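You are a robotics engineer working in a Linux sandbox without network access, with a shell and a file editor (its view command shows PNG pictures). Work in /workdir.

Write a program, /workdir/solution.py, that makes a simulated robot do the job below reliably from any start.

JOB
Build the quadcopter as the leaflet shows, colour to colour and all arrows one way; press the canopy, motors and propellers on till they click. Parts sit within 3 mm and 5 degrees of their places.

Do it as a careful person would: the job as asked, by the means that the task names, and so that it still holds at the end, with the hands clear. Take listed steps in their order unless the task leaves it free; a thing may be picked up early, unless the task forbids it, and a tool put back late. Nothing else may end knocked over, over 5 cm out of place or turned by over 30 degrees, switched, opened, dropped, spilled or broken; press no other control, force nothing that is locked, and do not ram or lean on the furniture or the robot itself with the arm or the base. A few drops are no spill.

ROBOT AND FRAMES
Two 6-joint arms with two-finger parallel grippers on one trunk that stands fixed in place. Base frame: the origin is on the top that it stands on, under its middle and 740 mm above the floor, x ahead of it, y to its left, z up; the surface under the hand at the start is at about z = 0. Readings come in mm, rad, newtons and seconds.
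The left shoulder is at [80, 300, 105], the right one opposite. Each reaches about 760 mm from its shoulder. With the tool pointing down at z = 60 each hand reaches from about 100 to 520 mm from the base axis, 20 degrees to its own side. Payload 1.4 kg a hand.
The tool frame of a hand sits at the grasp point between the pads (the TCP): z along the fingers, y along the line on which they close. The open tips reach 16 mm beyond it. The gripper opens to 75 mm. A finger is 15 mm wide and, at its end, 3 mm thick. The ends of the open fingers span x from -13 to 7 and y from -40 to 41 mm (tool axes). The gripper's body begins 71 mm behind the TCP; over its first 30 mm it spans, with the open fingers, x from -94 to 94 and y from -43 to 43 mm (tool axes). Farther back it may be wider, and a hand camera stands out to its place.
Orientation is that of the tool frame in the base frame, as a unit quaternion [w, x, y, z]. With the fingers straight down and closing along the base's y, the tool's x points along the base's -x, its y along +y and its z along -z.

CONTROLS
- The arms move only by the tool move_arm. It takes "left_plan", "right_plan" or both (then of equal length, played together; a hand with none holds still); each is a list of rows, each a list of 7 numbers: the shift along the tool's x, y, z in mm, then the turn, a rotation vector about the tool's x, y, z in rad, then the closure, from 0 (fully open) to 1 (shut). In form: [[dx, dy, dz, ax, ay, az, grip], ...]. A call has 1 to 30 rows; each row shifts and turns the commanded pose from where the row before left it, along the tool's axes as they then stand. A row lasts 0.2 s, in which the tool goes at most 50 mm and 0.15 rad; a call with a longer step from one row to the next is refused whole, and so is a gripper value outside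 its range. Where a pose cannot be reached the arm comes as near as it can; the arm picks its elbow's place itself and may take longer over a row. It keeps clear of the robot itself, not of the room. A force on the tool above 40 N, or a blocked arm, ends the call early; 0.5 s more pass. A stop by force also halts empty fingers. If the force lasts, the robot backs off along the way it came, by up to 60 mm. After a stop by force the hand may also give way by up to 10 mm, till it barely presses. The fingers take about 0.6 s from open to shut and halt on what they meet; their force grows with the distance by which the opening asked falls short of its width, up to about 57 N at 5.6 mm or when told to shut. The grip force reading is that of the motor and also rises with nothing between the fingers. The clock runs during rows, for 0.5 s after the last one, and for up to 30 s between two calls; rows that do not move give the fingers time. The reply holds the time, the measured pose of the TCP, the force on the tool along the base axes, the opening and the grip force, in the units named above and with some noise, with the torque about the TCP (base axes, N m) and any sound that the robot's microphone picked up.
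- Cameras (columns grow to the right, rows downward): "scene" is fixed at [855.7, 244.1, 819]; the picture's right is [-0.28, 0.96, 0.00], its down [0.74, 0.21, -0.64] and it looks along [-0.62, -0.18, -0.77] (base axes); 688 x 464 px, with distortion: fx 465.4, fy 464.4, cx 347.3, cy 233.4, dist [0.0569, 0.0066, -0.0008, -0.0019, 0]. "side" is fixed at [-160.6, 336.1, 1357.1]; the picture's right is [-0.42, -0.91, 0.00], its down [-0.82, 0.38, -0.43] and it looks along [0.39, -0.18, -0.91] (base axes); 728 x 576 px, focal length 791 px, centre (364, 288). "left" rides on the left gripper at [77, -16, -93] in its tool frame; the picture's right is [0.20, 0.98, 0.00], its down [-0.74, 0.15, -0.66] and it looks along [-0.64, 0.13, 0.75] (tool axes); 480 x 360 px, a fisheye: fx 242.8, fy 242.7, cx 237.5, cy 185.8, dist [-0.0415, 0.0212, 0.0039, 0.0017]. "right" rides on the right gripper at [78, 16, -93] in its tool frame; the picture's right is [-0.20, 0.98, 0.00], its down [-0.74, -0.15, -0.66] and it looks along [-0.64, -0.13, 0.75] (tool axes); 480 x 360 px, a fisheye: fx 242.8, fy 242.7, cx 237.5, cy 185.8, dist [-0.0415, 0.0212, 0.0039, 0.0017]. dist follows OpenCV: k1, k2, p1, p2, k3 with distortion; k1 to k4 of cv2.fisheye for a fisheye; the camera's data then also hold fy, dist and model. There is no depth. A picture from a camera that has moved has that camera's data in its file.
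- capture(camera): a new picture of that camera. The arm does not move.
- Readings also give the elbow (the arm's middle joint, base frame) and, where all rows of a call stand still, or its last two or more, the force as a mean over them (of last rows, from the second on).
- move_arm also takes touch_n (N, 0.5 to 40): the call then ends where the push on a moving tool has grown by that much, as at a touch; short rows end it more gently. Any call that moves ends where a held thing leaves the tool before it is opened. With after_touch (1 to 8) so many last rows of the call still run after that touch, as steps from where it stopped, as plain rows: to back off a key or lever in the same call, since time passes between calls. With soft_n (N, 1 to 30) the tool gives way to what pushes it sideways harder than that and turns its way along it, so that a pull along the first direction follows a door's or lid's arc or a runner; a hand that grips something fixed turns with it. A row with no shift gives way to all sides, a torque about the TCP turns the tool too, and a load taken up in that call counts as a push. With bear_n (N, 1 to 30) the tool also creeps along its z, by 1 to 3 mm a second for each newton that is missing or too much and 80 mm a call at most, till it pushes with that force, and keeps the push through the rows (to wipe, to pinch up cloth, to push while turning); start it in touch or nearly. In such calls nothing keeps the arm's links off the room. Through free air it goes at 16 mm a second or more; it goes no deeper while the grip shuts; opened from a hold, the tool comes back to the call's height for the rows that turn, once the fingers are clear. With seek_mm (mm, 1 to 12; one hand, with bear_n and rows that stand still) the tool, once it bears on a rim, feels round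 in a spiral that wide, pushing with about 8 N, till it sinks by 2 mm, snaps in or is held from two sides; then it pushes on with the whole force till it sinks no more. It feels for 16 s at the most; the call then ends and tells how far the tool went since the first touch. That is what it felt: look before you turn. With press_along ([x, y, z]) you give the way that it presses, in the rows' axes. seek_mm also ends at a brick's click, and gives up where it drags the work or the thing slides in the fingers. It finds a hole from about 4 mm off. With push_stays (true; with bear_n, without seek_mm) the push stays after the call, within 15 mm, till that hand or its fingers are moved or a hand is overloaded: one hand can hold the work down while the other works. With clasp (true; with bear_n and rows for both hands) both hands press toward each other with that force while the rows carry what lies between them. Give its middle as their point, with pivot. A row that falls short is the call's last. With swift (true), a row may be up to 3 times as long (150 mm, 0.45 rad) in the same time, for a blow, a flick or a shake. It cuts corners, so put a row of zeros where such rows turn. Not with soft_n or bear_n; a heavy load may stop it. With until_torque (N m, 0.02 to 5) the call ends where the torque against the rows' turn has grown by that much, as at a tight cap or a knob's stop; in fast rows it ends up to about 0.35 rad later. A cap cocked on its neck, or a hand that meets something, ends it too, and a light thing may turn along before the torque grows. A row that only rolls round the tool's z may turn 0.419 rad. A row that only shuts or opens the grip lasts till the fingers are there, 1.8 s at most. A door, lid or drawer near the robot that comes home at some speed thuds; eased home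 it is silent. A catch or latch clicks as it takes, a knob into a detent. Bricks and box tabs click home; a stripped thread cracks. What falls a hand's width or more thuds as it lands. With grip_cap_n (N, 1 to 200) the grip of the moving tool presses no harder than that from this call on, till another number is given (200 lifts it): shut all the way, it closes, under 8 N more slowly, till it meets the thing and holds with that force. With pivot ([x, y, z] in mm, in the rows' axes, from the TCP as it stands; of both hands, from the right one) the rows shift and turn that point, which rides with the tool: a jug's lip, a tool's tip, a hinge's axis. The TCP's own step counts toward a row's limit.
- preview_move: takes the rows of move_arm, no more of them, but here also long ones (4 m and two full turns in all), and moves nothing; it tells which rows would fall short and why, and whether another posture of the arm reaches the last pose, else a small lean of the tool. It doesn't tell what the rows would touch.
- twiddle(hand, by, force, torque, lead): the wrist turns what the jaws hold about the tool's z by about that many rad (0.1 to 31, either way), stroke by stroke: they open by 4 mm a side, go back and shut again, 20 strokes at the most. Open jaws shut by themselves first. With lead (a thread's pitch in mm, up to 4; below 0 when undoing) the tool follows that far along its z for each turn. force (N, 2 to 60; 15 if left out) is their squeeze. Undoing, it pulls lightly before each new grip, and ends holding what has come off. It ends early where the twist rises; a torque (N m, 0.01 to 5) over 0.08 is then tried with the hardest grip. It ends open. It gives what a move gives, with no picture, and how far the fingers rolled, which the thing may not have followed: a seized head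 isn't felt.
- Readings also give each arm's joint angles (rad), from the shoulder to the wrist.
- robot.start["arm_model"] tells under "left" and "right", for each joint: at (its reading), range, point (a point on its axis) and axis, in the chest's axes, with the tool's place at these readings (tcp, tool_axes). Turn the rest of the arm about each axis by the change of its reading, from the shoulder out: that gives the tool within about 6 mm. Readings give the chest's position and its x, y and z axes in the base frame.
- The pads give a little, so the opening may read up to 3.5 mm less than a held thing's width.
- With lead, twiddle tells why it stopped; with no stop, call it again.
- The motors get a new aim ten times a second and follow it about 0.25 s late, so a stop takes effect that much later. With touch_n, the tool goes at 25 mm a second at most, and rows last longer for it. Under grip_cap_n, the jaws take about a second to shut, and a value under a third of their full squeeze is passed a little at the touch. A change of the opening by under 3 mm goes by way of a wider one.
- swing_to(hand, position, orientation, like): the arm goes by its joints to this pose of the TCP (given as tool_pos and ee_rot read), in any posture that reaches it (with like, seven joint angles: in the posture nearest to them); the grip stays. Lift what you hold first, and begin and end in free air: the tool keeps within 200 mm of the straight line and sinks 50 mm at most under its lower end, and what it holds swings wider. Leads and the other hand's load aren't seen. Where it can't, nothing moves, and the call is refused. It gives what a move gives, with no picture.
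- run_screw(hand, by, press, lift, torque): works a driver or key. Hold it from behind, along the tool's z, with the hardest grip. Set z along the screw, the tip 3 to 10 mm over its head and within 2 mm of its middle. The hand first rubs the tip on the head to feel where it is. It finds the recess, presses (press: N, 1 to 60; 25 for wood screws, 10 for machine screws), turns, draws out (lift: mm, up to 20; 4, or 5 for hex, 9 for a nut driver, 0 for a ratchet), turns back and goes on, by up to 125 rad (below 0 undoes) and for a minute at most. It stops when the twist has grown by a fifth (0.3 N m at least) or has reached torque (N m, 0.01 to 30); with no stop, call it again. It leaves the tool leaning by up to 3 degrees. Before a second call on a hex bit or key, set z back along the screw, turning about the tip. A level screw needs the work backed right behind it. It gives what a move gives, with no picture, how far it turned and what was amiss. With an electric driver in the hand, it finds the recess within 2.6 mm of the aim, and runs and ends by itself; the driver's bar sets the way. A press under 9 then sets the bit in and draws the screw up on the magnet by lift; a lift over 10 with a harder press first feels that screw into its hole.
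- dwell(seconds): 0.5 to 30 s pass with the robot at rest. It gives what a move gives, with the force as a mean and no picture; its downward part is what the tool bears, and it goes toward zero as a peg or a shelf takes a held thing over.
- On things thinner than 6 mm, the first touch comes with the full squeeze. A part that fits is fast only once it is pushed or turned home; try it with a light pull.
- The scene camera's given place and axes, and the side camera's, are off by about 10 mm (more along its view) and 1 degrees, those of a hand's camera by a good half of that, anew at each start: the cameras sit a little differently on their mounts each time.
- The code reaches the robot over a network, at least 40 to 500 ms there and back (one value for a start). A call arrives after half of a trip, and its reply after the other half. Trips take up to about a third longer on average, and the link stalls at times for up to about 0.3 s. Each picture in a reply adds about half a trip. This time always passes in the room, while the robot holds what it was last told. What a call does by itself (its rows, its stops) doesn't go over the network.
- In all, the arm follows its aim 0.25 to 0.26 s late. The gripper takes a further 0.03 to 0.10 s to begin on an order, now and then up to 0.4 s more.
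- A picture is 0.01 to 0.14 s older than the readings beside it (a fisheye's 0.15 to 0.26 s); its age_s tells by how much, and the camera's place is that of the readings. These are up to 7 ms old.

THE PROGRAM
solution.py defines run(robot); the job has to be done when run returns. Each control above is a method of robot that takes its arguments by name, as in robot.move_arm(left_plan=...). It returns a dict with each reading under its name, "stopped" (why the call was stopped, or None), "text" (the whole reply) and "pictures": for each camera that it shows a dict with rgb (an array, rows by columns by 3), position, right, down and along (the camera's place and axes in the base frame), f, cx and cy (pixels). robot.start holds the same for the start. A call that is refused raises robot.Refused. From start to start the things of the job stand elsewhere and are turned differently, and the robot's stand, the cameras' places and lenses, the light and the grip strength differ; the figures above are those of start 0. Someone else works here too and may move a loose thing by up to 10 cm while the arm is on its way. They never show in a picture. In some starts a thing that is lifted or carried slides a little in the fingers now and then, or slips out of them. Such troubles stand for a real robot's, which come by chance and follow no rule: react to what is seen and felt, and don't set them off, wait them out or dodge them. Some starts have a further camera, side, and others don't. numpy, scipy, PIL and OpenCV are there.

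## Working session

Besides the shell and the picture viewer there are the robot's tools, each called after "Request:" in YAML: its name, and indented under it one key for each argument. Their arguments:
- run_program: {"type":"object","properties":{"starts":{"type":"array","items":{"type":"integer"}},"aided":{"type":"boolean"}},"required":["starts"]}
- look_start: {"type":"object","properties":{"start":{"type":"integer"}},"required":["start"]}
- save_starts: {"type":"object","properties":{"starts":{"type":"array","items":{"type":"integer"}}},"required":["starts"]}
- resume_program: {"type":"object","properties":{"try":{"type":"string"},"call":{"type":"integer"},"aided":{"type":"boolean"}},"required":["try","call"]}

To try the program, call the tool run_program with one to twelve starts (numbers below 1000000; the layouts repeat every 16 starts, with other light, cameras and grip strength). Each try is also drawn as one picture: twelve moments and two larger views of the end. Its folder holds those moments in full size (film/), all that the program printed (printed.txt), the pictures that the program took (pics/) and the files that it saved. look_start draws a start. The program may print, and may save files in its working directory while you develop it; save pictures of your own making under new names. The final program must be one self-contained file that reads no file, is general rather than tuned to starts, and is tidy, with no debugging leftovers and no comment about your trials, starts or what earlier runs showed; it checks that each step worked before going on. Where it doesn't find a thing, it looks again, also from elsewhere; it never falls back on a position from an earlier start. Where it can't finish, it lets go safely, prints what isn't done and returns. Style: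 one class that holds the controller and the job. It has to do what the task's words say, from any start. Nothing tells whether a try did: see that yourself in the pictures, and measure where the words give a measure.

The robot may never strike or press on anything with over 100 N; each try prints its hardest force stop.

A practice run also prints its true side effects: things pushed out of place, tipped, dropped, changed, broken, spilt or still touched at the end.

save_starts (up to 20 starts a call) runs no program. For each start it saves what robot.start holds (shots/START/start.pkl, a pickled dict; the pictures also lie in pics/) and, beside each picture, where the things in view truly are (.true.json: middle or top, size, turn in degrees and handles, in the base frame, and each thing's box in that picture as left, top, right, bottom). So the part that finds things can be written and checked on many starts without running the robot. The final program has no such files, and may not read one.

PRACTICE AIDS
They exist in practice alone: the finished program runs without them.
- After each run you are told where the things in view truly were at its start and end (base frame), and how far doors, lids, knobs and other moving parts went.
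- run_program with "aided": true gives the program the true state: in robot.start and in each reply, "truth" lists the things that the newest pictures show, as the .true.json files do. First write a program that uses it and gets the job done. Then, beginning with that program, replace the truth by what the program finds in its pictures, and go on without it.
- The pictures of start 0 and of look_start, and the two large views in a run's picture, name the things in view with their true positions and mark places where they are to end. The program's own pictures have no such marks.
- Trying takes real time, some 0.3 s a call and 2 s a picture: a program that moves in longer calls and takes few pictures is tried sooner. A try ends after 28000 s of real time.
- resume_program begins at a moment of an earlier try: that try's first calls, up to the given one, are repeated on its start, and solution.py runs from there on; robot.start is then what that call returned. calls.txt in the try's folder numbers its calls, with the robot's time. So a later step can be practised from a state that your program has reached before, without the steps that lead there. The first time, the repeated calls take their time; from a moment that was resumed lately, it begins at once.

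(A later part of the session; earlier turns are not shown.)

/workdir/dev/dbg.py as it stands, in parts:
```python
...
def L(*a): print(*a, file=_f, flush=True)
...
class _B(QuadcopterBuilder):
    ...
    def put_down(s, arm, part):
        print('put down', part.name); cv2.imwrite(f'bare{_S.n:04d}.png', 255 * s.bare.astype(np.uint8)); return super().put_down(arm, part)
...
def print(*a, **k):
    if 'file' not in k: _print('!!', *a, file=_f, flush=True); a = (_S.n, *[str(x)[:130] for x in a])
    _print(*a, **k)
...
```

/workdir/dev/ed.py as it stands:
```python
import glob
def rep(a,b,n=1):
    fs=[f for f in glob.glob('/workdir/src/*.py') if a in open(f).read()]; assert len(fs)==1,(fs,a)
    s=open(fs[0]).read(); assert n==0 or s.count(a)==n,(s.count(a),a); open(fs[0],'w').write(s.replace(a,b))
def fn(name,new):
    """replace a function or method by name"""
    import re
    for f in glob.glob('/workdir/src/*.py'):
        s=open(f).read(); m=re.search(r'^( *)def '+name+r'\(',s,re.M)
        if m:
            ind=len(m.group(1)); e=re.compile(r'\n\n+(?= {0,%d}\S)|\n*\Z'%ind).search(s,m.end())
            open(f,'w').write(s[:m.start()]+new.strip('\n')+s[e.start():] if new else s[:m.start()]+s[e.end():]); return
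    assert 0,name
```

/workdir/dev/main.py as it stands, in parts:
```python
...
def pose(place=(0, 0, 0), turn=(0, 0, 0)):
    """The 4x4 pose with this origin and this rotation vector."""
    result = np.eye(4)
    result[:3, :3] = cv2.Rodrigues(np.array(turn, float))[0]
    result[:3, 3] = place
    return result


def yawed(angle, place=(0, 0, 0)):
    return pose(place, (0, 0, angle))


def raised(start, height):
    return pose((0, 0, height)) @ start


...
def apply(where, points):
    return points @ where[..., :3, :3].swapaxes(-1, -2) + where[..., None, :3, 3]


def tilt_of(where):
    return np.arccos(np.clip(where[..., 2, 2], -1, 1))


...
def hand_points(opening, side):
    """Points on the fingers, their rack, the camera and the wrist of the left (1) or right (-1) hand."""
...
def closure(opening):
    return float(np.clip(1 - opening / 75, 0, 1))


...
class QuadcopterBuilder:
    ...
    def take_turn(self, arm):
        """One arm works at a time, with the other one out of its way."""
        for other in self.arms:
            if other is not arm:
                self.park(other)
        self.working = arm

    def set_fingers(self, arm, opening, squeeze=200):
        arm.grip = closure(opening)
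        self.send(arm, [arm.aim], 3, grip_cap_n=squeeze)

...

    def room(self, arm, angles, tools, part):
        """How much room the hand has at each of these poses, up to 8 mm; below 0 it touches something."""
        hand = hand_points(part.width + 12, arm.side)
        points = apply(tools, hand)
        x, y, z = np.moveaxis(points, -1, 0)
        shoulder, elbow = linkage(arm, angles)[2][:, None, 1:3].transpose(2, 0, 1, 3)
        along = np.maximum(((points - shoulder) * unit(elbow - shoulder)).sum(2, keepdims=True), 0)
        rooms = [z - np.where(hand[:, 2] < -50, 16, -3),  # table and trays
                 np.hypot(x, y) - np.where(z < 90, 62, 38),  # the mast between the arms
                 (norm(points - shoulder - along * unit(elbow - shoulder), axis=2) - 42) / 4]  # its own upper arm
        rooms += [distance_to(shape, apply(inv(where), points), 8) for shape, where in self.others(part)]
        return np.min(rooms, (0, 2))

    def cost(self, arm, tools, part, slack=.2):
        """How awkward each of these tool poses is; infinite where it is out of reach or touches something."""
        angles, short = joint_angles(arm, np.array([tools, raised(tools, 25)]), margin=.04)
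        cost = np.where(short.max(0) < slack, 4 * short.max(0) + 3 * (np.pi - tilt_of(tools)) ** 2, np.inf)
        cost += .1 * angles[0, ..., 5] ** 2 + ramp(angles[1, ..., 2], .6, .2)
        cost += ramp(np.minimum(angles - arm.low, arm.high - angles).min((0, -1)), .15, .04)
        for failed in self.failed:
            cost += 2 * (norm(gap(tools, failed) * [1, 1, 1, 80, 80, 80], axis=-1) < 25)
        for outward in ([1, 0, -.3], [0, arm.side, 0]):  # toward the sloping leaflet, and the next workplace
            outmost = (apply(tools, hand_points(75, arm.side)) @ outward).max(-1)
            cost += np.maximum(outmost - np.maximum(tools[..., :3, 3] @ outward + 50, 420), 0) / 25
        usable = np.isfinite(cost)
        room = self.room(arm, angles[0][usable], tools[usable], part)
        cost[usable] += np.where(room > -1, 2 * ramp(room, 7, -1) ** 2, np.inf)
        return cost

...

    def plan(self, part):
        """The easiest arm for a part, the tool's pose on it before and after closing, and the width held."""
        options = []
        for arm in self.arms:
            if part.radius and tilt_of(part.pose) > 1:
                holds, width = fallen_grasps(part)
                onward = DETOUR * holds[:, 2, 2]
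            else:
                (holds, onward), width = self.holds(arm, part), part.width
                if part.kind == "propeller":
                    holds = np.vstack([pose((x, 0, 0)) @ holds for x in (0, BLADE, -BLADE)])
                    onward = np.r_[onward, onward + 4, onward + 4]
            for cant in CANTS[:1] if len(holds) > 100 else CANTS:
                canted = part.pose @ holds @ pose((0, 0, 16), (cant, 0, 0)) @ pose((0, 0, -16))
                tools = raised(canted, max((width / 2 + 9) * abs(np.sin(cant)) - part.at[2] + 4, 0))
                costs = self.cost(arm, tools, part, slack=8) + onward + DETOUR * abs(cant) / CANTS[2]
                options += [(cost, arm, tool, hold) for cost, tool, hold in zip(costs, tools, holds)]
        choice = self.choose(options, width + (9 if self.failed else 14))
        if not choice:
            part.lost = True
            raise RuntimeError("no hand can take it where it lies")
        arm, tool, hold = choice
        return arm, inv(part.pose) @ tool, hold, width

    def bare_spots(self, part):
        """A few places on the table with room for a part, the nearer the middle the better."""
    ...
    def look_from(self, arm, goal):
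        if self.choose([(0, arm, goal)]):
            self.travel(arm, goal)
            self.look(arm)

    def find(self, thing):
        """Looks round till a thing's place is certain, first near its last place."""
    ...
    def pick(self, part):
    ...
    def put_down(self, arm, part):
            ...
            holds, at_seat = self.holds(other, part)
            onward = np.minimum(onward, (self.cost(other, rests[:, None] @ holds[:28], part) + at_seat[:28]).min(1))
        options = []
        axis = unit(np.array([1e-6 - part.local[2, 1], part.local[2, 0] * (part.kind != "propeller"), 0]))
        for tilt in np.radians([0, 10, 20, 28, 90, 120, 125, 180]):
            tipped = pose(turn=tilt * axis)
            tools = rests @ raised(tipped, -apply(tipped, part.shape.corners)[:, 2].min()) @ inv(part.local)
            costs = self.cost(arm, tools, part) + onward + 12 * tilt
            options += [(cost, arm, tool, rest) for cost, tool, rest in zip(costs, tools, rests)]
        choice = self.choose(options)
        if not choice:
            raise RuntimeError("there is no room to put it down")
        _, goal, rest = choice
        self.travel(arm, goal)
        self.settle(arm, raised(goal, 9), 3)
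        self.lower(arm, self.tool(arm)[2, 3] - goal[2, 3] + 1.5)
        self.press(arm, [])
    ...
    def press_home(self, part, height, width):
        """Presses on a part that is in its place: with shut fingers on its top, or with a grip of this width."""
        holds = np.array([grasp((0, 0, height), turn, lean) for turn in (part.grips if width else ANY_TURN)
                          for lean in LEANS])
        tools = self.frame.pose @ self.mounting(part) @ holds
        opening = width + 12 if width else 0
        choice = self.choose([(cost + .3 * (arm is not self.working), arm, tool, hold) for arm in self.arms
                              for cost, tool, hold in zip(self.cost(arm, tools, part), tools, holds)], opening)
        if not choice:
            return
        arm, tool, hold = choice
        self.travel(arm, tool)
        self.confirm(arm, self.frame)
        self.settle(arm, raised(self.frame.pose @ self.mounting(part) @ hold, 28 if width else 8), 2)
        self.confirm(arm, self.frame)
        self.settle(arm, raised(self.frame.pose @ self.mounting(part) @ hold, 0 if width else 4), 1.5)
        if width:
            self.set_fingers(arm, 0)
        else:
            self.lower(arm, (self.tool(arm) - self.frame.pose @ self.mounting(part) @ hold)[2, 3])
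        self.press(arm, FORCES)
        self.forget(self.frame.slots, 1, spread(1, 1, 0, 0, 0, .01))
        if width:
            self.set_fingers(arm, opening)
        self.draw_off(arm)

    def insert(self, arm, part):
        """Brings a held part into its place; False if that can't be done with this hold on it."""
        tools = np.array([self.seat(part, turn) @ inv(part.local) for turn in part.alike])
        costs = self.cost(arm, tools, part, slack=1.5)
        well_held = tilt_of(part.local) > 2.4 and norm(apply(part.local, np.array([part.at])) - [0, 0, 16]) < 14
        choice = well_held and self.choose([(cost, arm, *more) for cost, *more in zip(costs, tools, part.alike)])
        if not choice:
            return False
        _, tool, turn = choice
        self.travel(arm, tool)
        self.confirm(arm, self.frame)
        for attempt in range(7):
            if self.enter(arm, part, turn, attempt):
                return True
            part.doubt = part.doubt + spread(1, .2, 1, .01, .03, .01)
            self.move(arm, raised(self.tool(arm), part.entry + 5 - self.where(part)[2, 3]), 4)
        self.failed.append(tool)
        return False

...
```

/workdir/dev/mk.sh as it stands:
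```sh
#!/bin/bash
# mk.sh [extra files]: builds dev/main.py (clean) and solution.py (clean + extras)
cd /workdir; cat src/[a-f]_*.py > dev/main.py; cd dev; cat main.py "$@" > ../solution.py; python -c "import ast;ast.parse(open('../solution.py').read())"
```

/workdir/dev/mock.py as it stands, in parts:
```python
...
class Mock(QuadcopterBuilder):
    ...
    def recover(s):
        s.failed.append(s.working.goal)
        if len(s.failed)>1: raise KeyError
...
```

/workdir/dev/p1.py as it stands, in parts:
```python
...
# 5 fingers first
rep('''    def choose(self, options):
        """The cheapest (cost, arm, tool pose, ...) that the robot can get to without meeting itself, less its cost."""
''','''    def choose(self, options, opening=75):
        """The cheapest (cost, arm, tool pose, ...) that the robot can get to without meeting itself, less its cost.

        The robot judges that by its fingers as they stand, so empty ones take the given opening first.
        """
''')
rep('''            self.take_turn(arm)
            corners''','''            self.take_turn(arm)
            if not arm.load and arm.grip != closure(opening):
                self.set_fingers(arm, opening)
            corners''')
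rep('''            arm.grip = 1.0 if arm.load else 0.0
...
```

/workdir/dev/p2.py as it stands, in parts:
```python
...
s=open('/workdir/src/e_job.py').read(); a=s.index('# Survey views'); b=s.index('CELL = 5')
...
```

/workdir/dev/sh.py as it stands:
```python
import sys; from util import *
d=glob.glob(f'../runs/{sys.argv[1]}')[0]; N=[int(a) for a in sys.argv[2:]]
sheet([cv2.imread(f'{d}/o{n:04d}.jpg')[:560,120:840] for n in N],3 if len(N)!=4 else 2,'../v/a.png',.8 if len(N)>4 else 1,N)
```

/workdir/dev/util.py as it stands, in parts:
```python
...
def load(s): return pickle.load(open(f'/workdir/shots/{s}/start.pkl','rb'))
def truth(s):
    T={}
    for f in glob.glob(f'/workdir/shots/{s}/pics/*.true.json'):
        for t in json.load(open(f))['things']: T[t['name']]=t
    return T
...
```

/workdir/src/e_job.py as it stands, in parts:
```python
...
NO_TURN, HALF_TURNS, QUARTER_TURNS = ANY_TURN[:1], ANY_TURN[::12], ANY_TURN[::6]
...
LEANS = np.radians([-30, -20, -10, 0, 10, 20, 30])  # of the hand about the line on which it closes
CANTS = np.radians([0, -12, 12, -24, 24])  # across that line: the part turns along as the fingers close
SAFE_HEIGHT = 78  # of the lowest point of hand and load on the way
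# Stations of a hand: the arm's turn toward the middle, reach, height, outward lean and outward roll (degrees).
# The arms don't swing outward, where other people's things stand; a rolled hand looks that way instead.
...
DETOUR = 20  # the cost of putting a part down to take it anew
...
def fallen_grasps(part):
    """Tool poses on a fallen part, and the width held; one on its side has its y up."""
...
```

```bash
cd /workdir/dev; python sh.py 027_start39 438 441 447 452; cp ../v/a.png ../v/b.png; python - <<'E'
import pickle,cv2,numpy as np
st,log=pickle.load(open('../runs/027_start39/log.pkl','rb'))
print(st['pictures'].keys())
ims=[]
im=st['pictures']['scene']['rgb'][20:200,330:600,::-1]; ims.append(cv2.resize(im,(810,540),interpolation=cv2.INTER_CUBIC))
if 'side' in st['pictures']:
    im=st['pictures']['side']['rgb'][380:560,150:420,::-1]; ims.append(cv2.resize(im,(810,540),interpolation=cv2.INTER_CUBIC))
cv2.imwrite('../v/a.png',np.hstack(ims))
for i in range(411,436):
    if log[i][0]=='preview_move': print(i+1,list(log[i][1])[0][0],log[i][2]['text'][:330].replace('\n',' ').replace('left hand would fall short: ','').replace("the arm would meet the robot's",'').replace('no clear posture reaches the last pose from here',''))
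E
```

```text
dict_keys(['scene', 'right', 'left', 'side'])
412 l row 20, 21 (row 20:  body; short by 10.0 mm and 0.0 rad; ; it does with the tool turned by [0.122, 0.227, 0.0] rad about the base axes)
413 l row 19, 20, 21 (row 19:  body; short by 5.0 mm and 0.0 rad; ; it does with the tool turned by [0.122, 0.227, 0.035] rad about the base axes)
414 l row 20 (row 20:  body; short by 9.0 mm and 0.0 rad; another posture of the arm reaches the last pose)
415 l row 19, 20, 21 (row 19:  body; short by 5.0 mm and 0.0 rad; ; it does with the tool turned by [0.122, 0.209, 0.087] rad about the base axes)
416 l row 19, 20, 21 (row 19:  body; short by 13.0 mm and 0.0 rad; ; it does with the tool turned by [-0.07, 0.244, 0.0] rad about the base axes)
418 r right hand would fall short: row 19, 20, 21 (row 19:  body; short by 10.0 mm and 0.0 rad; ; it does with the tool turned by [-0.087, 0.227, 0.087] rad about the base axes)
419 l row 19, 20, 21 (row 19:  body; short by 18.0 mm and 0.0 rad; ; it does with the tool turned by [-0.07, 0.244, -0.035] rad about the base axes)
420 l row 20, 21 (row 20:  body; short by 12.0 mm and 0.0 rad; ; it does with the tool turned by [-0.07, 0.244, 0.035] rad about the base axes)
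421 l row 18, 19, 20, 21 (row 18:  body; short by 3.0 mm and 0.0 rad; ; it does with the tool turned by [-0.227, 0.122, 0.0] rad about the base axes)
422 l row 19, 20, 21 (row 19:  body; short by 4.0 mm and 0.0 rad; ; it does with the tool turned by [0.122, 0.192, 0.122] rad about the base axes)
423 l row 20 (row 20:  body; short by 9.0 mm and 0.0 rad; another posture of the arm reaches the last pose)
424 l row 18, 19, 20, 21 (row 18:  body; short by 8.0 mm and 0.0 rad; ; it does with the tool turned by [-0.227, 0.122, 0.0] rad about the base axes)
425 l row 19, 20 (row 19:  body; short by 3.0 mm and 0.0 rad; another posture of the arm reaches the last pose)
426 l row 20 (row 20:  body; short by 11.0 mm and 0.0 rad; another posture of the arm reaches the last pose)
427 l row 20, 21 (row 20:  body; short by 11.0 mm and 0.0 rad; ; it does with the tool turned by [0.122, 0.227, 0.0] rad about the base axes)
428 l row 20 (row 20:  body; short by 10.0 mm and 0.0 rad; another posture of the arm reaches the last pose)
429 l row 20 (row 20:  body; short by 11.0 mm and 0.0 rad; another posture of the arm reaches the last pose)
430 l row 19, 20, 21 (row 19:  body; short by 6.0 mm and 0.0 rad; ; it does with the tool turned by [0.122, 0.227, 0.035] rad about the base axes)
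431 l row 18, 19, 20, 21 (row 18:  body; short by 3.0 mm and 0.0 rad; ; it does with the tool turned by [-0.07, 0.244, -0.035] rad about the base axes)
432 l row 20, 21 (row 20:  body; short by 10.0 mm and 0.0 rad; ; it does with the tool turned by [0.122, 0.227, -0.052] rad about the base axes)
433 l row 19, 20, 21 (row 19:  body; short by 22.0 mm and 0.0 rad; ; it does with the tool turned by [-0.07, 0.244, 0.0] rad about the base axes)
434 r right hand would fall short: row 19, 20, 21 (row 19:  body; short by 5.0 mm and 0.0 rad; ; it does with the tool turned by [-0.087, 0.227, 0.087] rad about the base axes)
435 r every row is in reach[ WARN:0@0.048] global loadsave.cpp:275 findDecoder imread_('../runs/027_start39/o0452.jpg'): can't open/read file: check file path/integrity
Traceback (most recent call last):
  File "/workdir/dev/sh.py", line 3, in <module>
    sheet([cv2.imread(f'{d}/o{n:04d}.jpg')[:560,120:840] for n in N],3 if len(N)!=4 else 2,'../v/a.png',.8 if len(N)>4 else 1,N)
           ~~~~~~~~~~~~~~~~~~~~~~~~~~~~~~~^^^^^^^^^^^^^^
TypeError: 'NoneType' object is not subscriptable
```

View /workdir/v/b.png

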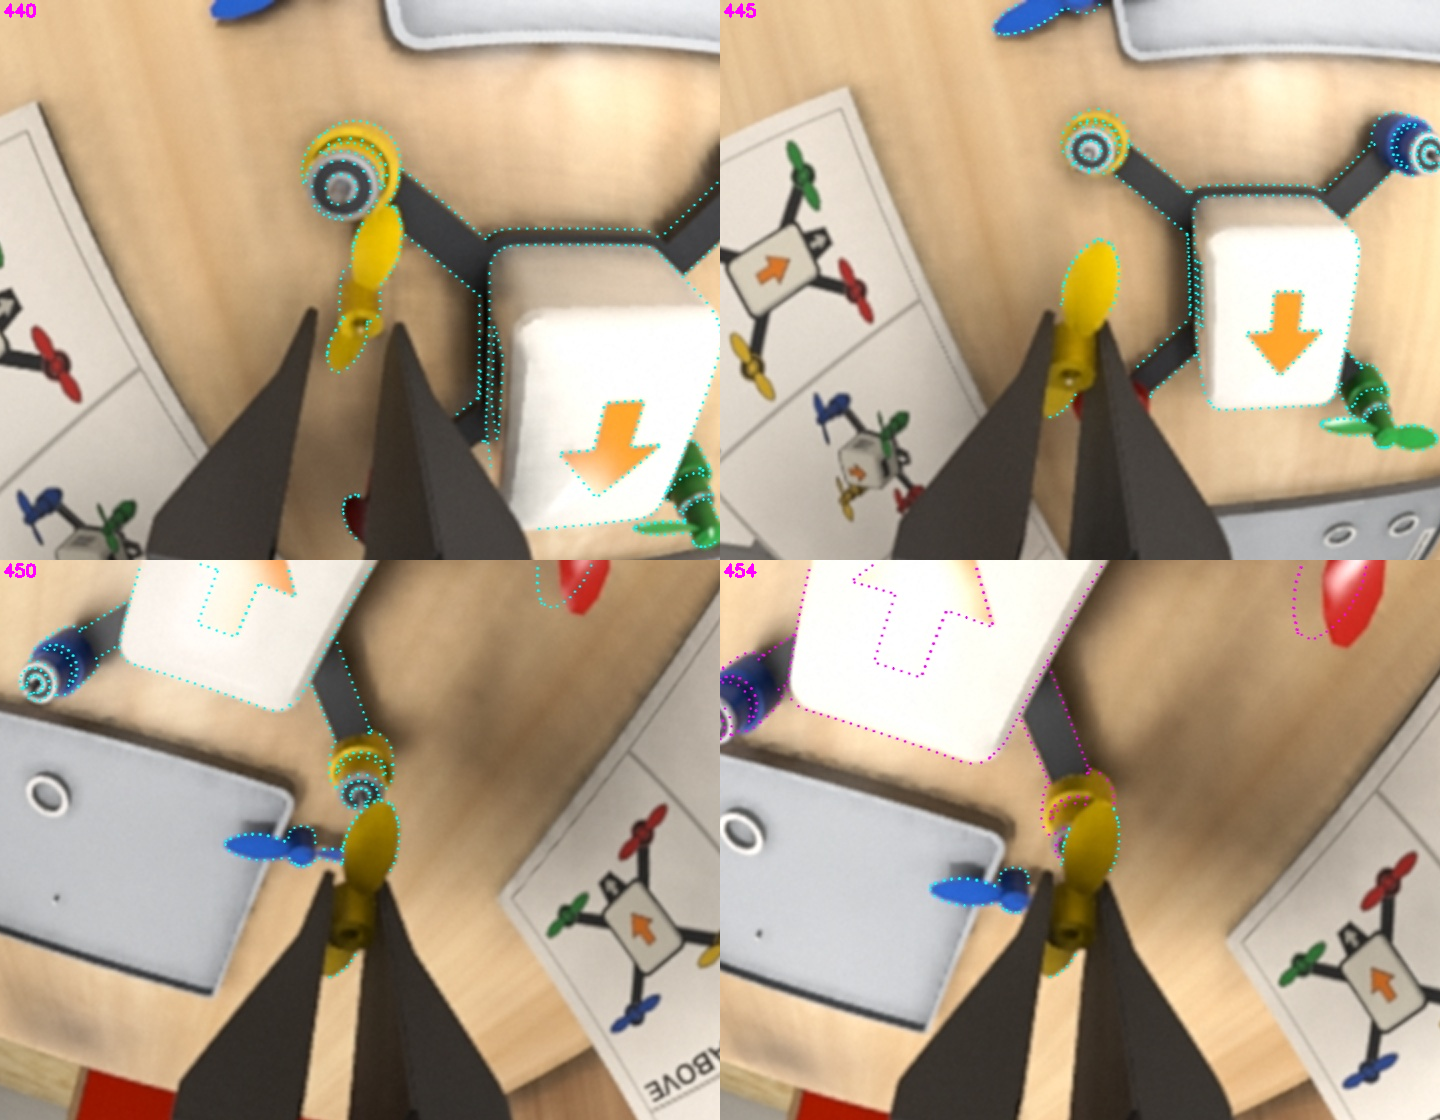

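View /workdir/v/a.png

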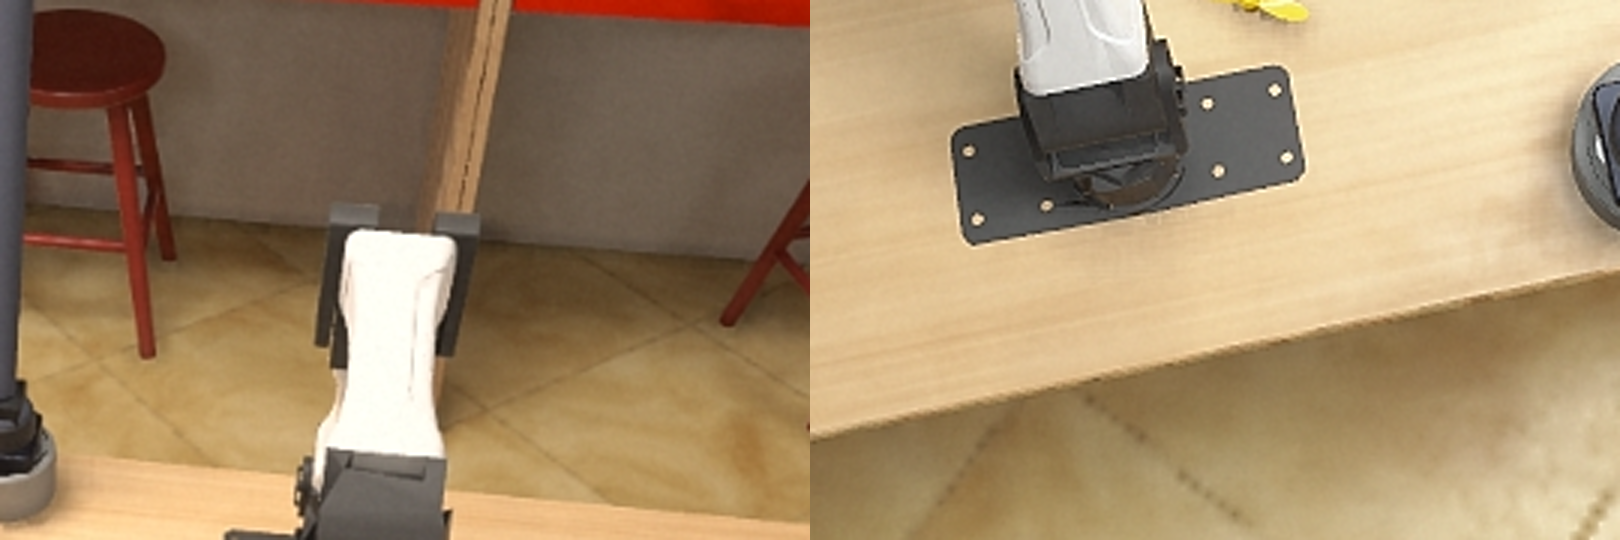

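```bash
cd /workdir/dev; export OMP_NUM_THREADS=1; rm -rf src_v2; cp -r ../src src_v2; cat > /tmp/e.py <<'E'
import sys; sys.path.insert(0,'/workdir/dev')
from ed import *
rep('''        well_held = tilt_of(part.local) > 2.4 and norm(apply(part.local, np.array([part.at])) - [0, 0, 16]) < 14
        choice = well_held and self.choose([(cost, arm, *more) for cost, *more in zip(costs, tools, part.alike)])''','''        from_above = tilt_of(part.local) > 2.4
        choice = from_above and self.choose([(cost, 0, arm, *more) for cost, *more in zip(costs, tools, part.alike)])''')
rep('''CANTS = np.radians([0, -12, 12, -24, 24])  # across that line: the part turns along as the fingers close
''','''CANTS = np.radians([0, -12, 12, -24, 24])  # across that line: the part turns along as the fingers close
TWISTS = np.radians(np.arange(-60, 61, 15))  # round a propeller's hub: the fingers turn its blades into line
''')
rep('''    def room(self, arm, angles, tools, part):''','''    def room(self, arm, angles, tools, part, wider):''')
rep('hand = hand_points(part.width + 12, arm.side)','hand = hand_points(part.width + 12 + wider, arm.side)')
rep('def cost(self, arm, tools, part, slack=.2):','def cost(self, arm, tools, part, slack=.2, wider=0):')
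rep('tools[usable], part)','tools[usable], part, wider)')
fn('choose','''
    def choose(self, options):
        """The cheapest clear one of (cost, opening of an empty hand, arm, tool pose, ...), from its arm on."""
        options = [(cost + extra, margin, *more) for cost, *more in options if cost < np.inf
                   for extra, margin in ((0, 10), (6, 3))]
        for _, margin, opening, arm, tool, *more in sorted(options, key=lambda option: option[0])[:250]:
            self.take_turn(arm)
            if not arm.load and arm.grip != closure(opening):
                self.set_fingers(arm, opening)
            if self.is_clear(arm, tool, margin):
                return arm, tool, *more
        return None
''')
fn('plan','''
    def plan(self, part):
        """The easiest arm for a part, the tool's pose on it before and after closing, and the width held."""
        options = []
        for arm in self.arms:
            if part.radius and tilt_of(part.pose) > 1:
                holds, width = fallen_grasps(part)
                onward, twists = DETOUR * holds[:, 2, 2], NO_TURN
            else:
                holds, onward = self.holds(arm, part)
                width, twists = part.width, TWISTS if part.kind == "propeller" else NO_TURN
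            for twist, cant in product(twists, CANTS[:1] if len(holds) > 100 else CANTS):
                wider = round(45 * np.sin(twist) ** 2)
                skewed = part.pose @ yawed(twist) @ holds @ pose((0, 0, 16), (cant, 0, 0)) @ pose((0, 0, -16))
                tools = raised(skewed, max((width + wider + 18) / 2 * abs(np.sin(cant)) - part.at[2] + 4, 0))
                costs = self.cost(arm, tools, part, 8, wider) + onward + DETOUR * abs(cant) / CANTS[2] + 4 * abs(twist)
                opening = width + wider + (9 if self.failed else 14)
                options += [(cost, opening, arm, tool, hold) for cost, tool, hold in zip(costs, tools, holds)]
        choice = self.choose(options)
        if not choice:
            part.lost = True
            raise RuntimeError("no hand can take it where it lies")
        arm, tool, hold = choice
        return arm, inv(part.pose) @ tool, hold, width
''')
rep('self.choose([(0, arm, goal)])','self.choose([(0, 75, arm, goal)])')
rep('options += [(cost, arm, tool, rest) for','options += [(cost, 0, arm, tool, rest) for')
rep('''[(cost + .3 * (arm is not self.working), arm, tool, hold) for arm in self.arms
                              for cost, tool, hold in zip(self.cost(arm, tools, part), tools, holds)], opening)''','''[(cost + .3 * (arm is not self.working), opening, arm, tool, hold) for arm in self.arms
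                              for cost, tool, hold in zip(self.cost(arm, tools, part), tools, holds)])''')
E
python /tmp/e.py
cat > e11.py <<'E'


class _B4(_B):
    """practice: takes only the yellow propeller, and puts it down"""
    def is_clear(s, arm, tool, margin):
        r = super().is_clear(arm, tool, margin); p = s.parts[0]
        if p.pose is not None and not arm.load and norm(p.pose[:3, 3] - tool[:3, 3]) < 40:
            g = inv(p.pose) @ tool; L('   option', arm.name[0], 'm', margin, 'yaw', round(np.arctan2(-g[0, 1], g[1, 1]) * 57.3), 'lean', round(np.arcsin(g[2, 0]) * 57.3), 'cant', round(np.arcsin(g[2, 1]) * 57.3), 'w', arm.opening, r)
        return r
    def build(s):
        while s.unseen_views: s.look_from(*s.unseen_views.pop(0))
        part = [p for p in s.parts if p.name == 'yellow propeller'][0]; s.parts.remove(part); s.parts.insert(0, part)
        s.find(s.frame); s.find(part); s.pick(part); print([(t.get('tilt'), t['centre']) for n, t in _S.truth.items() if n.endswith(part.name)]); s.put_down(part.holder, part)
        global TWISTS
        for tw in (60, -60, 45, -45, 30, -30):
            TWISTS = np.radians([tw]); s.find(part)
            try: s.pick(part); print(tw, part.local[:3, 3], [(t.get('tilt'), t['centre']) for n, t in _S.truth.items() if n.endswith(part.name)]); s.put_down(part.holder, part)
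            except RuntimeError as e: print(tw, e); s.recover()
_B = _B4
E
./mk.sh dbg.py e11.py; (python mock.py 3 6 7 > /tmp/a1.txt & python mock.py 11 15 > /tmp/a2.txt; wait); cat /tmp/a1.txt /tmp/a2.txt
```

```text
3 11s 372 cca:l20 bmo:l10 ypr:l20 [The quadcopter is built.] {'mast': (21, 'bmom'), 'leaf': (-7, 't')}
6 11s 367 bbo:l10 cca:l20 ymo:l10 rpr:l10 ypr:l10c bpr:l10 [The quadcopter is built.] {'mast': (26, 't'), 'leaf': (-4, 'rprm')}
7 11s 382 bba:l20 cca:r10 rmo:l10 bmo:r10 rpr:l20c bpr:r10 [The quadcopter is built.] {'mast': (26, 't'), 'leaf': (28, 'bprm')}
11 13s 397 bbo:l10 cca:l10 gmo:r10 rpr:l73 DOWN[405   0]t20 rpr:r10 ypr:l10 bpr:r10 [The quadcopter is built.] {'mast': (19, 'gmom')}
15 12s 393 bba:r10 bbo:r10 DOWN[225  19]t0 rmo:l30 ymo:r20 bmo:r10 gpr:r10 ypr:l30 [The quadcopter is built.] {'mast': (26, 't')}
```

Request:
run_program:
  starts: [39,23,38,70]
  aided: true

```text
start 39: the program ran to its end; ended at 450 s after 307 calls; force stops 0; side effects: none; picture: runs/028_start39/film.png
truly, at the start (base frame, mm): quadcopter frame middle [341.0, 53.0, 22.0], turned -92.0 degrees; flight battery middle [382.0, 229.0, 13.0], turned -54.0 degrees; flight board middle [298.0, 194.0, 16.0], turned -116.0 degrees; canopy middle [181.0, 71.0, 22.0], turned 1.0 degrees; red motor middle [237.0, 439.0, 15.0], turned -156.0 degrees; green motor middle [404.0, -79.0, 19.0], turned -77.0 degrees; yellow motor middle [234.0, 177.0, 15.0], turned -104.0 degrees; blue motor middle [143.0, -55.0, 15.0], turned -162.0 degrees; red propeller middle [558.0, 389.0, 8.0], turned -73.0 degrees; green propeller middle [229.0, -242.0, 9.0], turned 92.0 degrees; yellow propeller middle [134.0, 215.0, 8.0], turned 62.0 degrees; blue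 propeller middle [399.0, -156.0, 12.0], turned -50.0 degrees; first quadcopter tray middle [330.0, 295.0, 6.0], turned -90.0 degrees; second quadcopter tray middle [339.0, -144.0, 6.0], turned -93.0 degrees; purple plug middle [536.0, 501.0, 7.0], turned 90.0 degrees; purple plug middle [536.0, 559.0, 7.0], turned 90.0 degrees
truly, at the end (base frame, mm): quadcopter frame middle [341.0, 53.0, 22.0], turned -92.0 degrees; flight battery middle [382.0, 229.0, 13.0], turned -54.0 degrees; flight board middle [298.0, 194.0, 16.0], turned -116.0 degrees; canopy middle [182.0, 67.0, 22.0], turned 3.0 degrees; red motor middle [237.0, 439.0, 15.0], turned -156.0 degrees; green motor middle [404.0, -79.0, 19.0], turned -77.0 degrees; yellow motor middle [234.0, 177.0, 15.0], turned -104.0 degrees; blue motor middle [143.0, -55.0, 15.0], turned -162.0 degrees; red propeller middle [558.0, 389.0, 8.0], turned -73.0 degrees; green propeller middle [229.0, -242.0, 9.0], turned 92.0 degrees; yellow propeller middle [173.0, -130.0, 8.0], turned -30.0 degrees; blue propeller middle [399.0, -156.0, 12.0], turned -50.0 degrees; second quadcopter tray middle [339.0, -144.0, 6.0], turned -93.0 degrees; quadcopter leaflet middle [597.0, -37.0, 133.0], turned -96.0 degrees
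109 [(2, [135.0, 215.0, 86.0])]
109 put down yellow propeller
134 60 the fingers missed the yellow propeller
164 -60 the yellow propeller is not where it was last seen
189 45 the fingers missed the yellow propeller
224 -45 the yellow propeller is not in the hand
274 30 [ 18.7 -10.3  10.9] [(90, [176.0, 130.0, 91.0])]
274 put down yellow propeller
297 -30 [ 0.3 -0.2 20.4] [(1, [191.0, -23.0, 81.0])]
297 put down yellow propeller

start 23: the program ran to its end; ended at 333 s after 240 calls; force stops 0; side effects: quad prop yellow is still touched; picture: runs/028_start23/film.png
truly, at the start (base frame, mm): quadcopter frame middle [341.0, 53.0, 22.0], turned -92.0 degrees; flight battery middle [382.0, 229.0, 13.0], turned -54.0 degrees; flight board middle [298.0, 194.0, 16.0], turned -116.0 degrees; canopy middle [181.0, 71.0, 22.0], turned 1.0 degrees; red motor middle [237.0, 439.0, 15.0], turned -156.0 degrees; green motor middle [404.0, -79.0, 19.0], turned -77.0 degrees; yellow motor middle [234.0, 177.0, 15.0], turned -104.0 degrees; blue motor middle [143.0, -55.0, 15.0], turned -162.0 degrees; red propeller middle [558.0, 389.0, 8.0], turned -73.0 degrees; green propeller middle [229.0, -242.0, 9.0], turned 92.0 degrees; yellow propeller middle [134.0, 215.0, 8.0], turned 62.0 degrees; blue propeller middle [399.0, -156.0, 12.0], turned -50.0 degrees; first quadcopter tray middle [330.0, 295.0, 6.0], turned -90.0 degrees; second quadcopter tray middle [339.0, -144.0, 6.0], turned -93.0 degrees; purple plug middle [536.0, 501.0, 7.0], turned 90.0 degrees; purple plug middle [536.0, 559.0, 7.0], turned 90.0 degrees
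truly, at the end (base frame, mm): quadcopter frame middle [341.0, 53.0, 22.0], turned -92.0 degrees; flight battery middle [382.0, 229.0, 13.0], turned -54.0 degrees; flight board middle [298.0, 194.0, 16.0], turned -116.0 degrees; canopy middle [181.0, 71.0, 22.0], turned 1.0 degrees; red motor middle [237.0, 439.0, 15.0], turned -156.0 degrees; green motor middle [404.0, -79.0, 19.0], turned -77.0 degrees; yellow motor middle [234.0, 177.0, 15.0], turned -104.0 degrees; blue motor middle [143.0, -55.0, 15.0], turned -162.0 degrees; red propeller middle [558.0, 389.0, 8.0], turned -73.0 degrees; green propeller middle [229.0, -242.0, 9.0], turned 92.0 degrees; yellow propeller middle [246.0, -122.0, 96.0], turned -167.0 degrees; blue propeller middle [399.0, -156.0, 12.0], turned -50.0 degrees; second quadcopter tray middle [339.0, -144.0, 6.0], turned -93.0 degrees; quadcopter leaflet middle [597.0, -37.0, 133.0], turned -96.0 degrees; first quadcopter tray middle [330.0, 295.0, 6.0], turned -90.0 degrees
108 [(2, [136.0, 214.0, 85.0])]
108 put down yellow propeller
130 60 [-0.6 -0.2 18.8] [(1, [173.0, 165.0, 86.0])]
130 put down yellow propeller
153 -60 the left arm fell short
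171 45 [ 2.9  0.2 22.6] [(3, [175.0, -107.0, 82.0])]
171 put down yellow propeller
192 -45 [ 0.5 -0.1 20.5] [(2, [192.0, -20.0, 84.0])]
192 put down yellow propeller
195 -45 the left arm fell short
210 30 [ 0.4 -0.1 20.3] [(1, [193.0, -18.0, 82.0])]
210 put down yellow propeller
216 30 the left arm fell short
229 -30 [ 0.2 -0.1 20.9] [(2, [190.0, -19.0, 83.0])]
229 put down yellow propeller
237 -30 the left arm fell short

start 38: the program crashed; ended at 163 s after 181 calls; force stops 0; side effects: none; picture: runs/028_start38/film.png
truly, at the start (base frame, mm): quadcopter frame middle [398.0, 134.0, 22.0], turned 177.0 degrees; flight battery middle [362.0, 260.0, 9.0], turned 158.0 degrees; flight board middle [368.0, 484.0, 17.0], turned 117.0 degrees; canopy middle [390.0, -55.0, 26.0], turned -90.0 degrees; red motor middle [271.0, 109.0, 15.0], turned 138.0 degrees; green motor middle [375.0, 20.0, 19.0], turned 35.0 degrees; yellow motor middle [207.0, 382.0, 15.0], turned -167.0 degrees; blue motor middle [197.0, 126.0, 15.0], turned 128.0 degrees; red propeller middle [471.0, 444.0, 8.0], turned -40.0 degrees; green propeller middle [137.0, -101.0, 8.0], turned 157.0 degrees; yellow propeller middle [84.0, 428.0, 8.0], turned 123.0 degrees; blue propeller middle [452.0, 10.0, 9.0], turned 8.0 degrees; first quadcopter tray middle [330.0, 395.0, 6.0], turned -90.0 degrees; quadcopter leaflet middle [636.0, 235.0, 133.0], turned -85.0 degrees; second quadcopter tray middle [330.0, -55.0, 6.0], turned -90.0 degrees; purple plug middle [536.0, 601.0, 7.0], turned 90.0 degrees
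truly, at the end (base frame, mm): quadcopter frame middle [398.0, 134.0, 22.0], turned 177.0 degrees; flight battery middle [362.0, 260.0, 9.0], turned 158.0 degrees; flight board middle [368.0, 484.0, 17.0], turned 117.0 degrees; canopy middle [390.0, -55.0, 26.0], turned -90.0 degrees; red motor middle [271.0, 109.0, 15.0], turned 138.0 degrees; green motor middle [375.0, 20.0, 19.0], turned 35.0 degrees; yellow motor middle [207.0, 382.0, 15.0], turned -167.0 degrees; blue motor middle [197.0, 126.0, 15.0], turned 128.0 degrees; red propeller middle [471.0, 444.0, 8.0], turned -40.0 degrees; green propeller middle [137.0, -101.0, 8.0], turned 157.0 degrees; yellow propeller middle [84.0, 428.0, 8.0], turned 123.0 degrees; blue propeller middle [452.0, 10.0, 9.0], turned 8.0 degrees; first quadcopter tray middle [330.0, 395.0, 6.0], turned -90.0 degrees; second quadcopter tray middle [330.0, -55.0, 6.0], turned -90.0 degrees
Traceback (most recent call last):
  File "solution.py", line 1379, in run
    try: _B(_Robot(robot)).build()
         ~~~~~~~~~~~~~~~~~~~~~~~^^
  File "solution.py", line 1393, in build
    s.find(s.frame); s.find(part); s.pick(part); print([(t.get('tilt'), t['centre']) for n, t in _S.truth.items() if n.endswith(part.name)]); s.put_down(part.holder, part)
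                                   ~~~~~~^^^^^^
  File "solution.py", line 1098, in pick
    self.settle(arm, raised(part.pose @ approach, above), 3)
    ~~~~~~~~~~~^^^^^^^^^^^^^^^^^^^^^^^^^^^^^^^^^^^^^^^^^^^^^
  File "solution.py", line 854, in settle
    self.learn_friction(arm, self.move(arm, goal, 8))
                             ~~~~~~~~~^^^^^^^^^^^^^^
  File "solution.py", line 849, in move
    return self.follow(arm, joint_angles(arm, line, np.tile(arm.angles, (len(line), 1)), .015)[0], stride, rest)
           ~~~~~~~~~~~^^^^^^^^^^^^^^^^^^^^^^^^^^^^^^^^^^^^^^^^^^^^^^^^^^^^^^^^^^^^^^^^^^^^^^^^^^^^^^^^^^^^^^^^^^
  File "solution.py", line 836, in follow
    self.send(arm, [*in_steps(arm, arm.aim, aims[0], 40), *aims[1:]], rest)
    ~~~~~~~~~^^^^^^^^^^^^^^^^^^^^^^^^^^^^^^^^^^^^^^^^^^^^^^^^^^^^^^^^^^^^^^
  File "solution.py", line 1330, in send
    try: return super().send(arm, aims, *a, **k)
                ~~~~~~~~~~~~^^^^^^^^^^^^^^^^^^^^
  File "solution.py", line 825, in send
    raise RuntimeError(reply["stopped"] or f"the {arm.name} arm fell short")
RuntimeError: the left arm fell short

start 70: the program crashed; ended at 204 s after 182 calls; force stops 0; side effects: none; picture: runs/028_start70/film.png
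truly, at the start (base frame, mm): quadcopter frame middle [398.0, 134.0, 22.0], turned 177.0 degrees; flight battery middle [362.0, 260.0, 9.0], turned 158.0 degrees; flight board middle [368.0, 484.0, 17.0], turned 117.0 degrees; canopy middle [390.0, -55.0, 26.0], turned -90.0 degrees; red motor middle [271.0, 109.0, 15.0], turned 138.0 degrees; green motor middle [375.0, 20.0, 19.0], turned 35.0 degrees; yellow motor middle [207.0, 382.0, 15.0], turned -167.0 degrees; blue motor middle [197.0, 126.0, 15.0], turned 128.0 degrees; red propeller middle [471.0, 444.0, 8.0], turned -40.0 degrees; green propeller middle [137.0, -101.0, 8.0], turned 157.0 degrees; yellow propeller middle [84.0, 428.0, 8.0], turned 123.0 degrees; blue propeller middle [452.0, 10.0, 9.0], turned 8.0 degrees; first quadcopter tray middle [330.0, 395.0, 6.0], turned -90.0 degrees; quadcopter leaflet middle [636.0, 235.0, 133.0], turned -85.0 degrees; second quadcopter tray middle [330.0, -55.0, 6.0], turned -90.0 degrees; purple plug middle [536.0, 601.0, 7.0], turned 90.0 degrees
truly, at the end (base frame, mm): quadcopter frame middle [398.0, 134.0, 22.0], turned 177.0 degrees; flight battery middle [362.0, 260.0, 9.0], turned 158.0 degrees; flight board middle [368.0, 484.0, 17.0], turned 117.0 degrees; canopy middle [390.0, -55.0, 26.0], turned -90.0 degrees; red motor middle [271.0, 109.0, 15.0], turned 138.0 degrees; green motor middle [375.0, 20.0, 19.0], turned 35.0 degrees; yellow motor middle [207.0, 382.0, 15.0], turned -167.0 degrees; blue motor middle [197.0, 126.0, 15.0], turned 128.0 degrees; red propeller middle [471.0, 444.0, 8.0], turned -40.0 degrees; green propeller middle [137.0, -101.0, 8.0], turned 157.0 degrees; yellow propeller middle [125.0, 518.0, 8.0], turned 120.0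 degrees; blue propeller middle [452.0, 10.0, 9.0], turned 8.0 degrees; first quadcopter tray middle [330.0, 395.0, 6.0], turned -90.0 degrees; second quadcopter tray middle [330.0, -55.0, 6.0], turned -90.0 degrees
Traceback (most recent call last):
  File "solution.py", line 1379, in run
    try: _B(_Robot(robot)).build()
         ~~~~~~~~~~~~~~~~~~~~~~~^^
  File "solution.py", line 1393, in build
    s.find(s.frame); s.find(part); s.pick(part); print([(t.get('tilt'), t['centre']) for n, t in _S.truth.items() if n.endswith(part.name)]); s.put_down(part.holder, part)
                                   ~~~~~~^^^^^^
  File "solution.py", line 1099, in pick
    self.confirm(arm, part)
    ~~~~~~~~~~~~^^^^^^^^^^^
  File "solution.py", line 1073, in confirm
    raise RuntimeError(f"the {thing.name} is not where it was last seen")
RuntimeError: the yellow propeller is not where it was last seen
```

```bash
cd /workdir/dev; for s in 39 23 38 70; do echo "--- $s"; awk '/== PICK/{print; exit} /option/{n++; if($NF=="True") print n, $0}' ../runs/028_start$s/dbg.txt; done; ./lg 028_start39 100 230 150 | grep -v "preview\|option.*False\|look_from\|put_down>"; echo; ./lg 028_start38 172 190 260 | grep -v "preview\|option.*False"
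```

```text
--- 39
27    option l m 10 yaw -30 lean 10 cant 0 w 37.1 True
== PICK yellow propeller left [131.7 215.1   0.1] tilt 0.3 lean 10 10 q [ 0.3 -0.4  2.6  1.   1.4  0.9] (2.4s)
--- 23
27    option l m 10 yaw -30 lean 10 cant 0 w 37.5 True
== PICK yellow propeller left [132.1 214.6   0.9] tilt 0.7 lean 10 10 q [ 0.3 -0.4  2.6  1.   1.4  0.9] (2.5s)
--- 38
56    option l m 10 yaw -15 lean 20 cant 0 w 28.9 True
== PICK yellow propeller left [ 83.9 423.6   1.1] tilt 0.6 lean 20 20 q [-1.6  0.   2.3  1.1  1.5  0.2] (3.0s)
--- 70
65    option l m 10 yaw -30 lean 20 cant 0 w 37.2 True
== PICK yellow propeller left [ 84.4 419.5  10.8] tilt 5.8 lean 20 20 q [-1.5  0.1  2.3  1.2  1.5  0. ] (3.5s)
101 l pick>travel [134.2 215. 98.1] w 37.1 F [2 -3 1] 
103 l pick>confirm LOOK fr71 ypr90 ba86 bo?46 ca69 ymo78
104 l pick>settle [132.8 216.1 42.6] w 37.1 F [0 2 2] 
105 l pick>confirm LOOK fr67 ypr84 bo?33L ca51 ymo80
106 l pick>close_on>settle [132.4 215.9 21.5] w 37.1 F [1 1 2] 
107 l pick>close_on>set_fingers [131.5 216.2 20.8] w 11.9 F [1 1 0] 
108 l pick>rise [131.7 215.9 98.3] w 11.9 F [1 2 -2] 
109 l pick LOOK fr69 ypr87 ba74 bo?49L ca70 ymo67 rpr?54
 local [-2.6 -0. 20.7] [0.4 0.9 -6.7]
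!! [(2, [135.0, 215.0, 86.0])]
!! put down yellow propeller
120 l put_down LOOK fr64 ypr64 ba72 bo?49L ca71 rmo79 ymo?88 bmo?27 rpr?42
126 l pick>plan>choose>set_fingers [191.8 207.9 141. ] w 60.9 F [0 -2 -1] 
 option l m 10 yaw -120 lean 0 cant 0 w 60.9 True
== PICK yellow propeller left [166.6 167.9 2.9] tilt 0.9 lean 0 0 q [0.7 -0.3 2.5 0.9 1.6 1.2]
128 l pick>travel [166.9 168.1 96.3] w 60.9 F [1 -3 2] 
130 l pick>confirm LOOK fr70 ypr58 ba51 bo56 ca61 ymo64 rpr?42
131 l pick>settle [167.1 167.4 43.4] w 60.9 F [1 2 2] 
132 l pick>confirm LOOK fr71 ypr58 ba?0 bo56 ca60 ymo84 rpr?57
133 l pick>close_on>settle [167.8 166.8 21.2] w 60.9 F [0 0 3] 
134 l pick>close_on>set_fingers [167.1 167. 20.5] w 0.0 F [1 0 1] 
!! 60 the fingers missed the yellow propeller
135 l recover>set_fingers [167.5 167.4 20.5] w 12.2 F [2 -1 0] 
136 l recover>rise [167. 167.2 94.1] w 12.2 F [0 1 -2] 
138 l recover LOOK fr71 ypr63 ba?0 bo?41 ca61 rmo?70 ymo74 rpr?47
160 l pick>plan>choose>set_fingers [191.2 208.7 140. ] w 56.0 F [2 -2 2] 
 option l m 10 yaw -60 lean -10 cant 0 w 56.0 True
== PICK yellow propeller left [146.3 162. 2.4] tilt 12.5 lean 10 10 q [1. -0.1 2.3 0.9 1.6 0.2]
162 l pick>travel [147.9 159.3 95.5] w 56.0 F [1 -2 1] 
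164 l pick>confirm LOOK fr68 ypr?63L ba69 bo?58 ca?41 ymo?61 bmo?28 rpr?69
!! -60 the yellow propeller is not where it was last seen
165 l recover>rise [148.1 160. 95.3] w 56.0 F [0 -1 0] 
167 l recover LOOK fr70 ypr?37L ba74 bo?74 ca?46 ymo?58 bmo?27 rpr?55
177 l pick>plan>choose>set_fingers [116.2 151.9 140.1] w 43.8 F [0 -1 1] 
 option l m 10 yaw 45 lean 10 cant 0 w 43.8 True
== PICK yellow propeller left [146.3 162.2 0.9] tilt 12.7 lean 10 10 q [0.7 -0.2 2.5 1.1 1.5 1.7]
179 l pick>travel [150.3 159.6 101.2] w 43.8 F [1 -4 1] 
181 l pick>confirm LOOK fr69 ypr66 ba91 bo58 ca63 rmo?43 ymo83 rpr?18
182 l pick>settle [146.7 158.9 45.1] w 43.8 F [2 -1 2] 
183 l pick>confirm LOOK fr69 ypr60 ba74 bo?32 ca73 ymo72 rpr?56
184 l pick>close_on>settle [150.7 160.2 21.3] w 43.8 F [1 1 2] 
185 l pick>close_on>set_fingers [150. 161.2 19.5] w 17.8 F [2 1 -1] 
186 l pick>close_on>set_fingers [149. 163.2 20. ] w 23.8 F [0 0 1] 
187 l pick>close_on>settle [150. 161.3 24.6] w 23.8 F [0 0 -2] 
188 l pick>close_on>settle [150.8 160.8 26.1] w 23.8 F [1 0 -1] 
189 l pick>close_on>set_fingers [153.5 156.2 31.1] w 0.0 F [0 -1 1] 
!! 45 the fingers missed the yellow propeller
190 l recover>set_fingers [151.9 157.1 31.4] w 11.9 F [0 1 2] 
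191 l recover>rise [151. 158.3 95.6] w 11.9 F [1 -1 -2] 
193 l recover LOOK fr73 ypr?52L ba72 bo56 ca74 ymo71 rpr?29
211 l pick>plan>choose>set_fingers [190.4 208.7 139.1] w 10.8 F [0 -1 0] 
 option l m 10 yaw 180 lean 0 cant 72 w 10.8 True
== PICK yellow propeller left [159.4 141.2 7.2] tilt 89.9 lean 72 72 q [0.5 -0.4 2.6 0.7 1.4 0.9]
213 l pick>travel [172.5 161.6 105.2] w 10.8 F [1 -3 2] 
215 l pick>confirm LOOK fr69 ypr63 ba60 bo?21 ca67 rmo70 ymo?44 rpr?34
216 l pick>settle [171. 161.2 38.7] w 10.8 F [0 1 2] 
217 l pick>confirm LOOK fr71 ypr62 bo?20 ca60 ymo?60 rpr?49
218 l pick>close_on>settle [172. 160.6 19.3] w 10.8 F [-1 -1 3] 
219 l pick>close_on>set_fingers [171.8 159.1 20.5] w 0.0 F [-2 -1 3] 
220 l pick>rise [173.6 159.9 105. ] w 0.0 F [-1 0 -4] 
221 l pick LOOK fr67 ypr?7 ca72 rmo?100 ymo?66 rpr?38
 local [17.5 -10.5 16.9] [0. -0.3 -0. ]
222 l pick>let_go>set_fingers [173. 159.3 105.4] w 11.9 F [-2 1 -2] 
223 l pick>let_go>draw_off [170.1 167.2 128. ] w 11.9 F [-1 -1 -3] 
224 l pick>let_go>draw_off>rise [170.2 167.9 127.9] w 11.9 F [1 0 0] 
!! -45 the yellow propeller is not in the hand
225 l recover>rise [170.5 168.1 127.9] w 11.9 F [-1 -1 0] 
227 l recover LOOK fr68 ypr?64L ba84 bo?23 ca70 rmo77 ymo58 rpr?42

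174 l pick>plan>choose>set_fingers [216.6 300.1 139.8] w 37.1 F [1 0 1] 
176 l pick>plan>choose>set_fingers [216.6 300.3 139.8] w 28.9 F [1 0 0] 
 option l m 10 yaw -15 lean 20 cant 0 w 28.9 True
== PICK yellow propeller left [83.9 423.6 1.1] tilt 0.6 lean 20 20 q [-1.6 0. 2.3 1.1 1.5 0.2]
178 l pick>travel [81.4 427.9 94.7] w 28.9 F [1 4 2] 
180 l pick>confirm LOOK ypr96 bo?43 ymo88
181 l pick>settle [82. 427.7 74.9] w 28.9 F [-1 0 2] left hand out of reach, approached as far as the arm can: row 5 (row 5: the arm would meet the robot's body; short by 3.0 mm and 0.0 rad)
```

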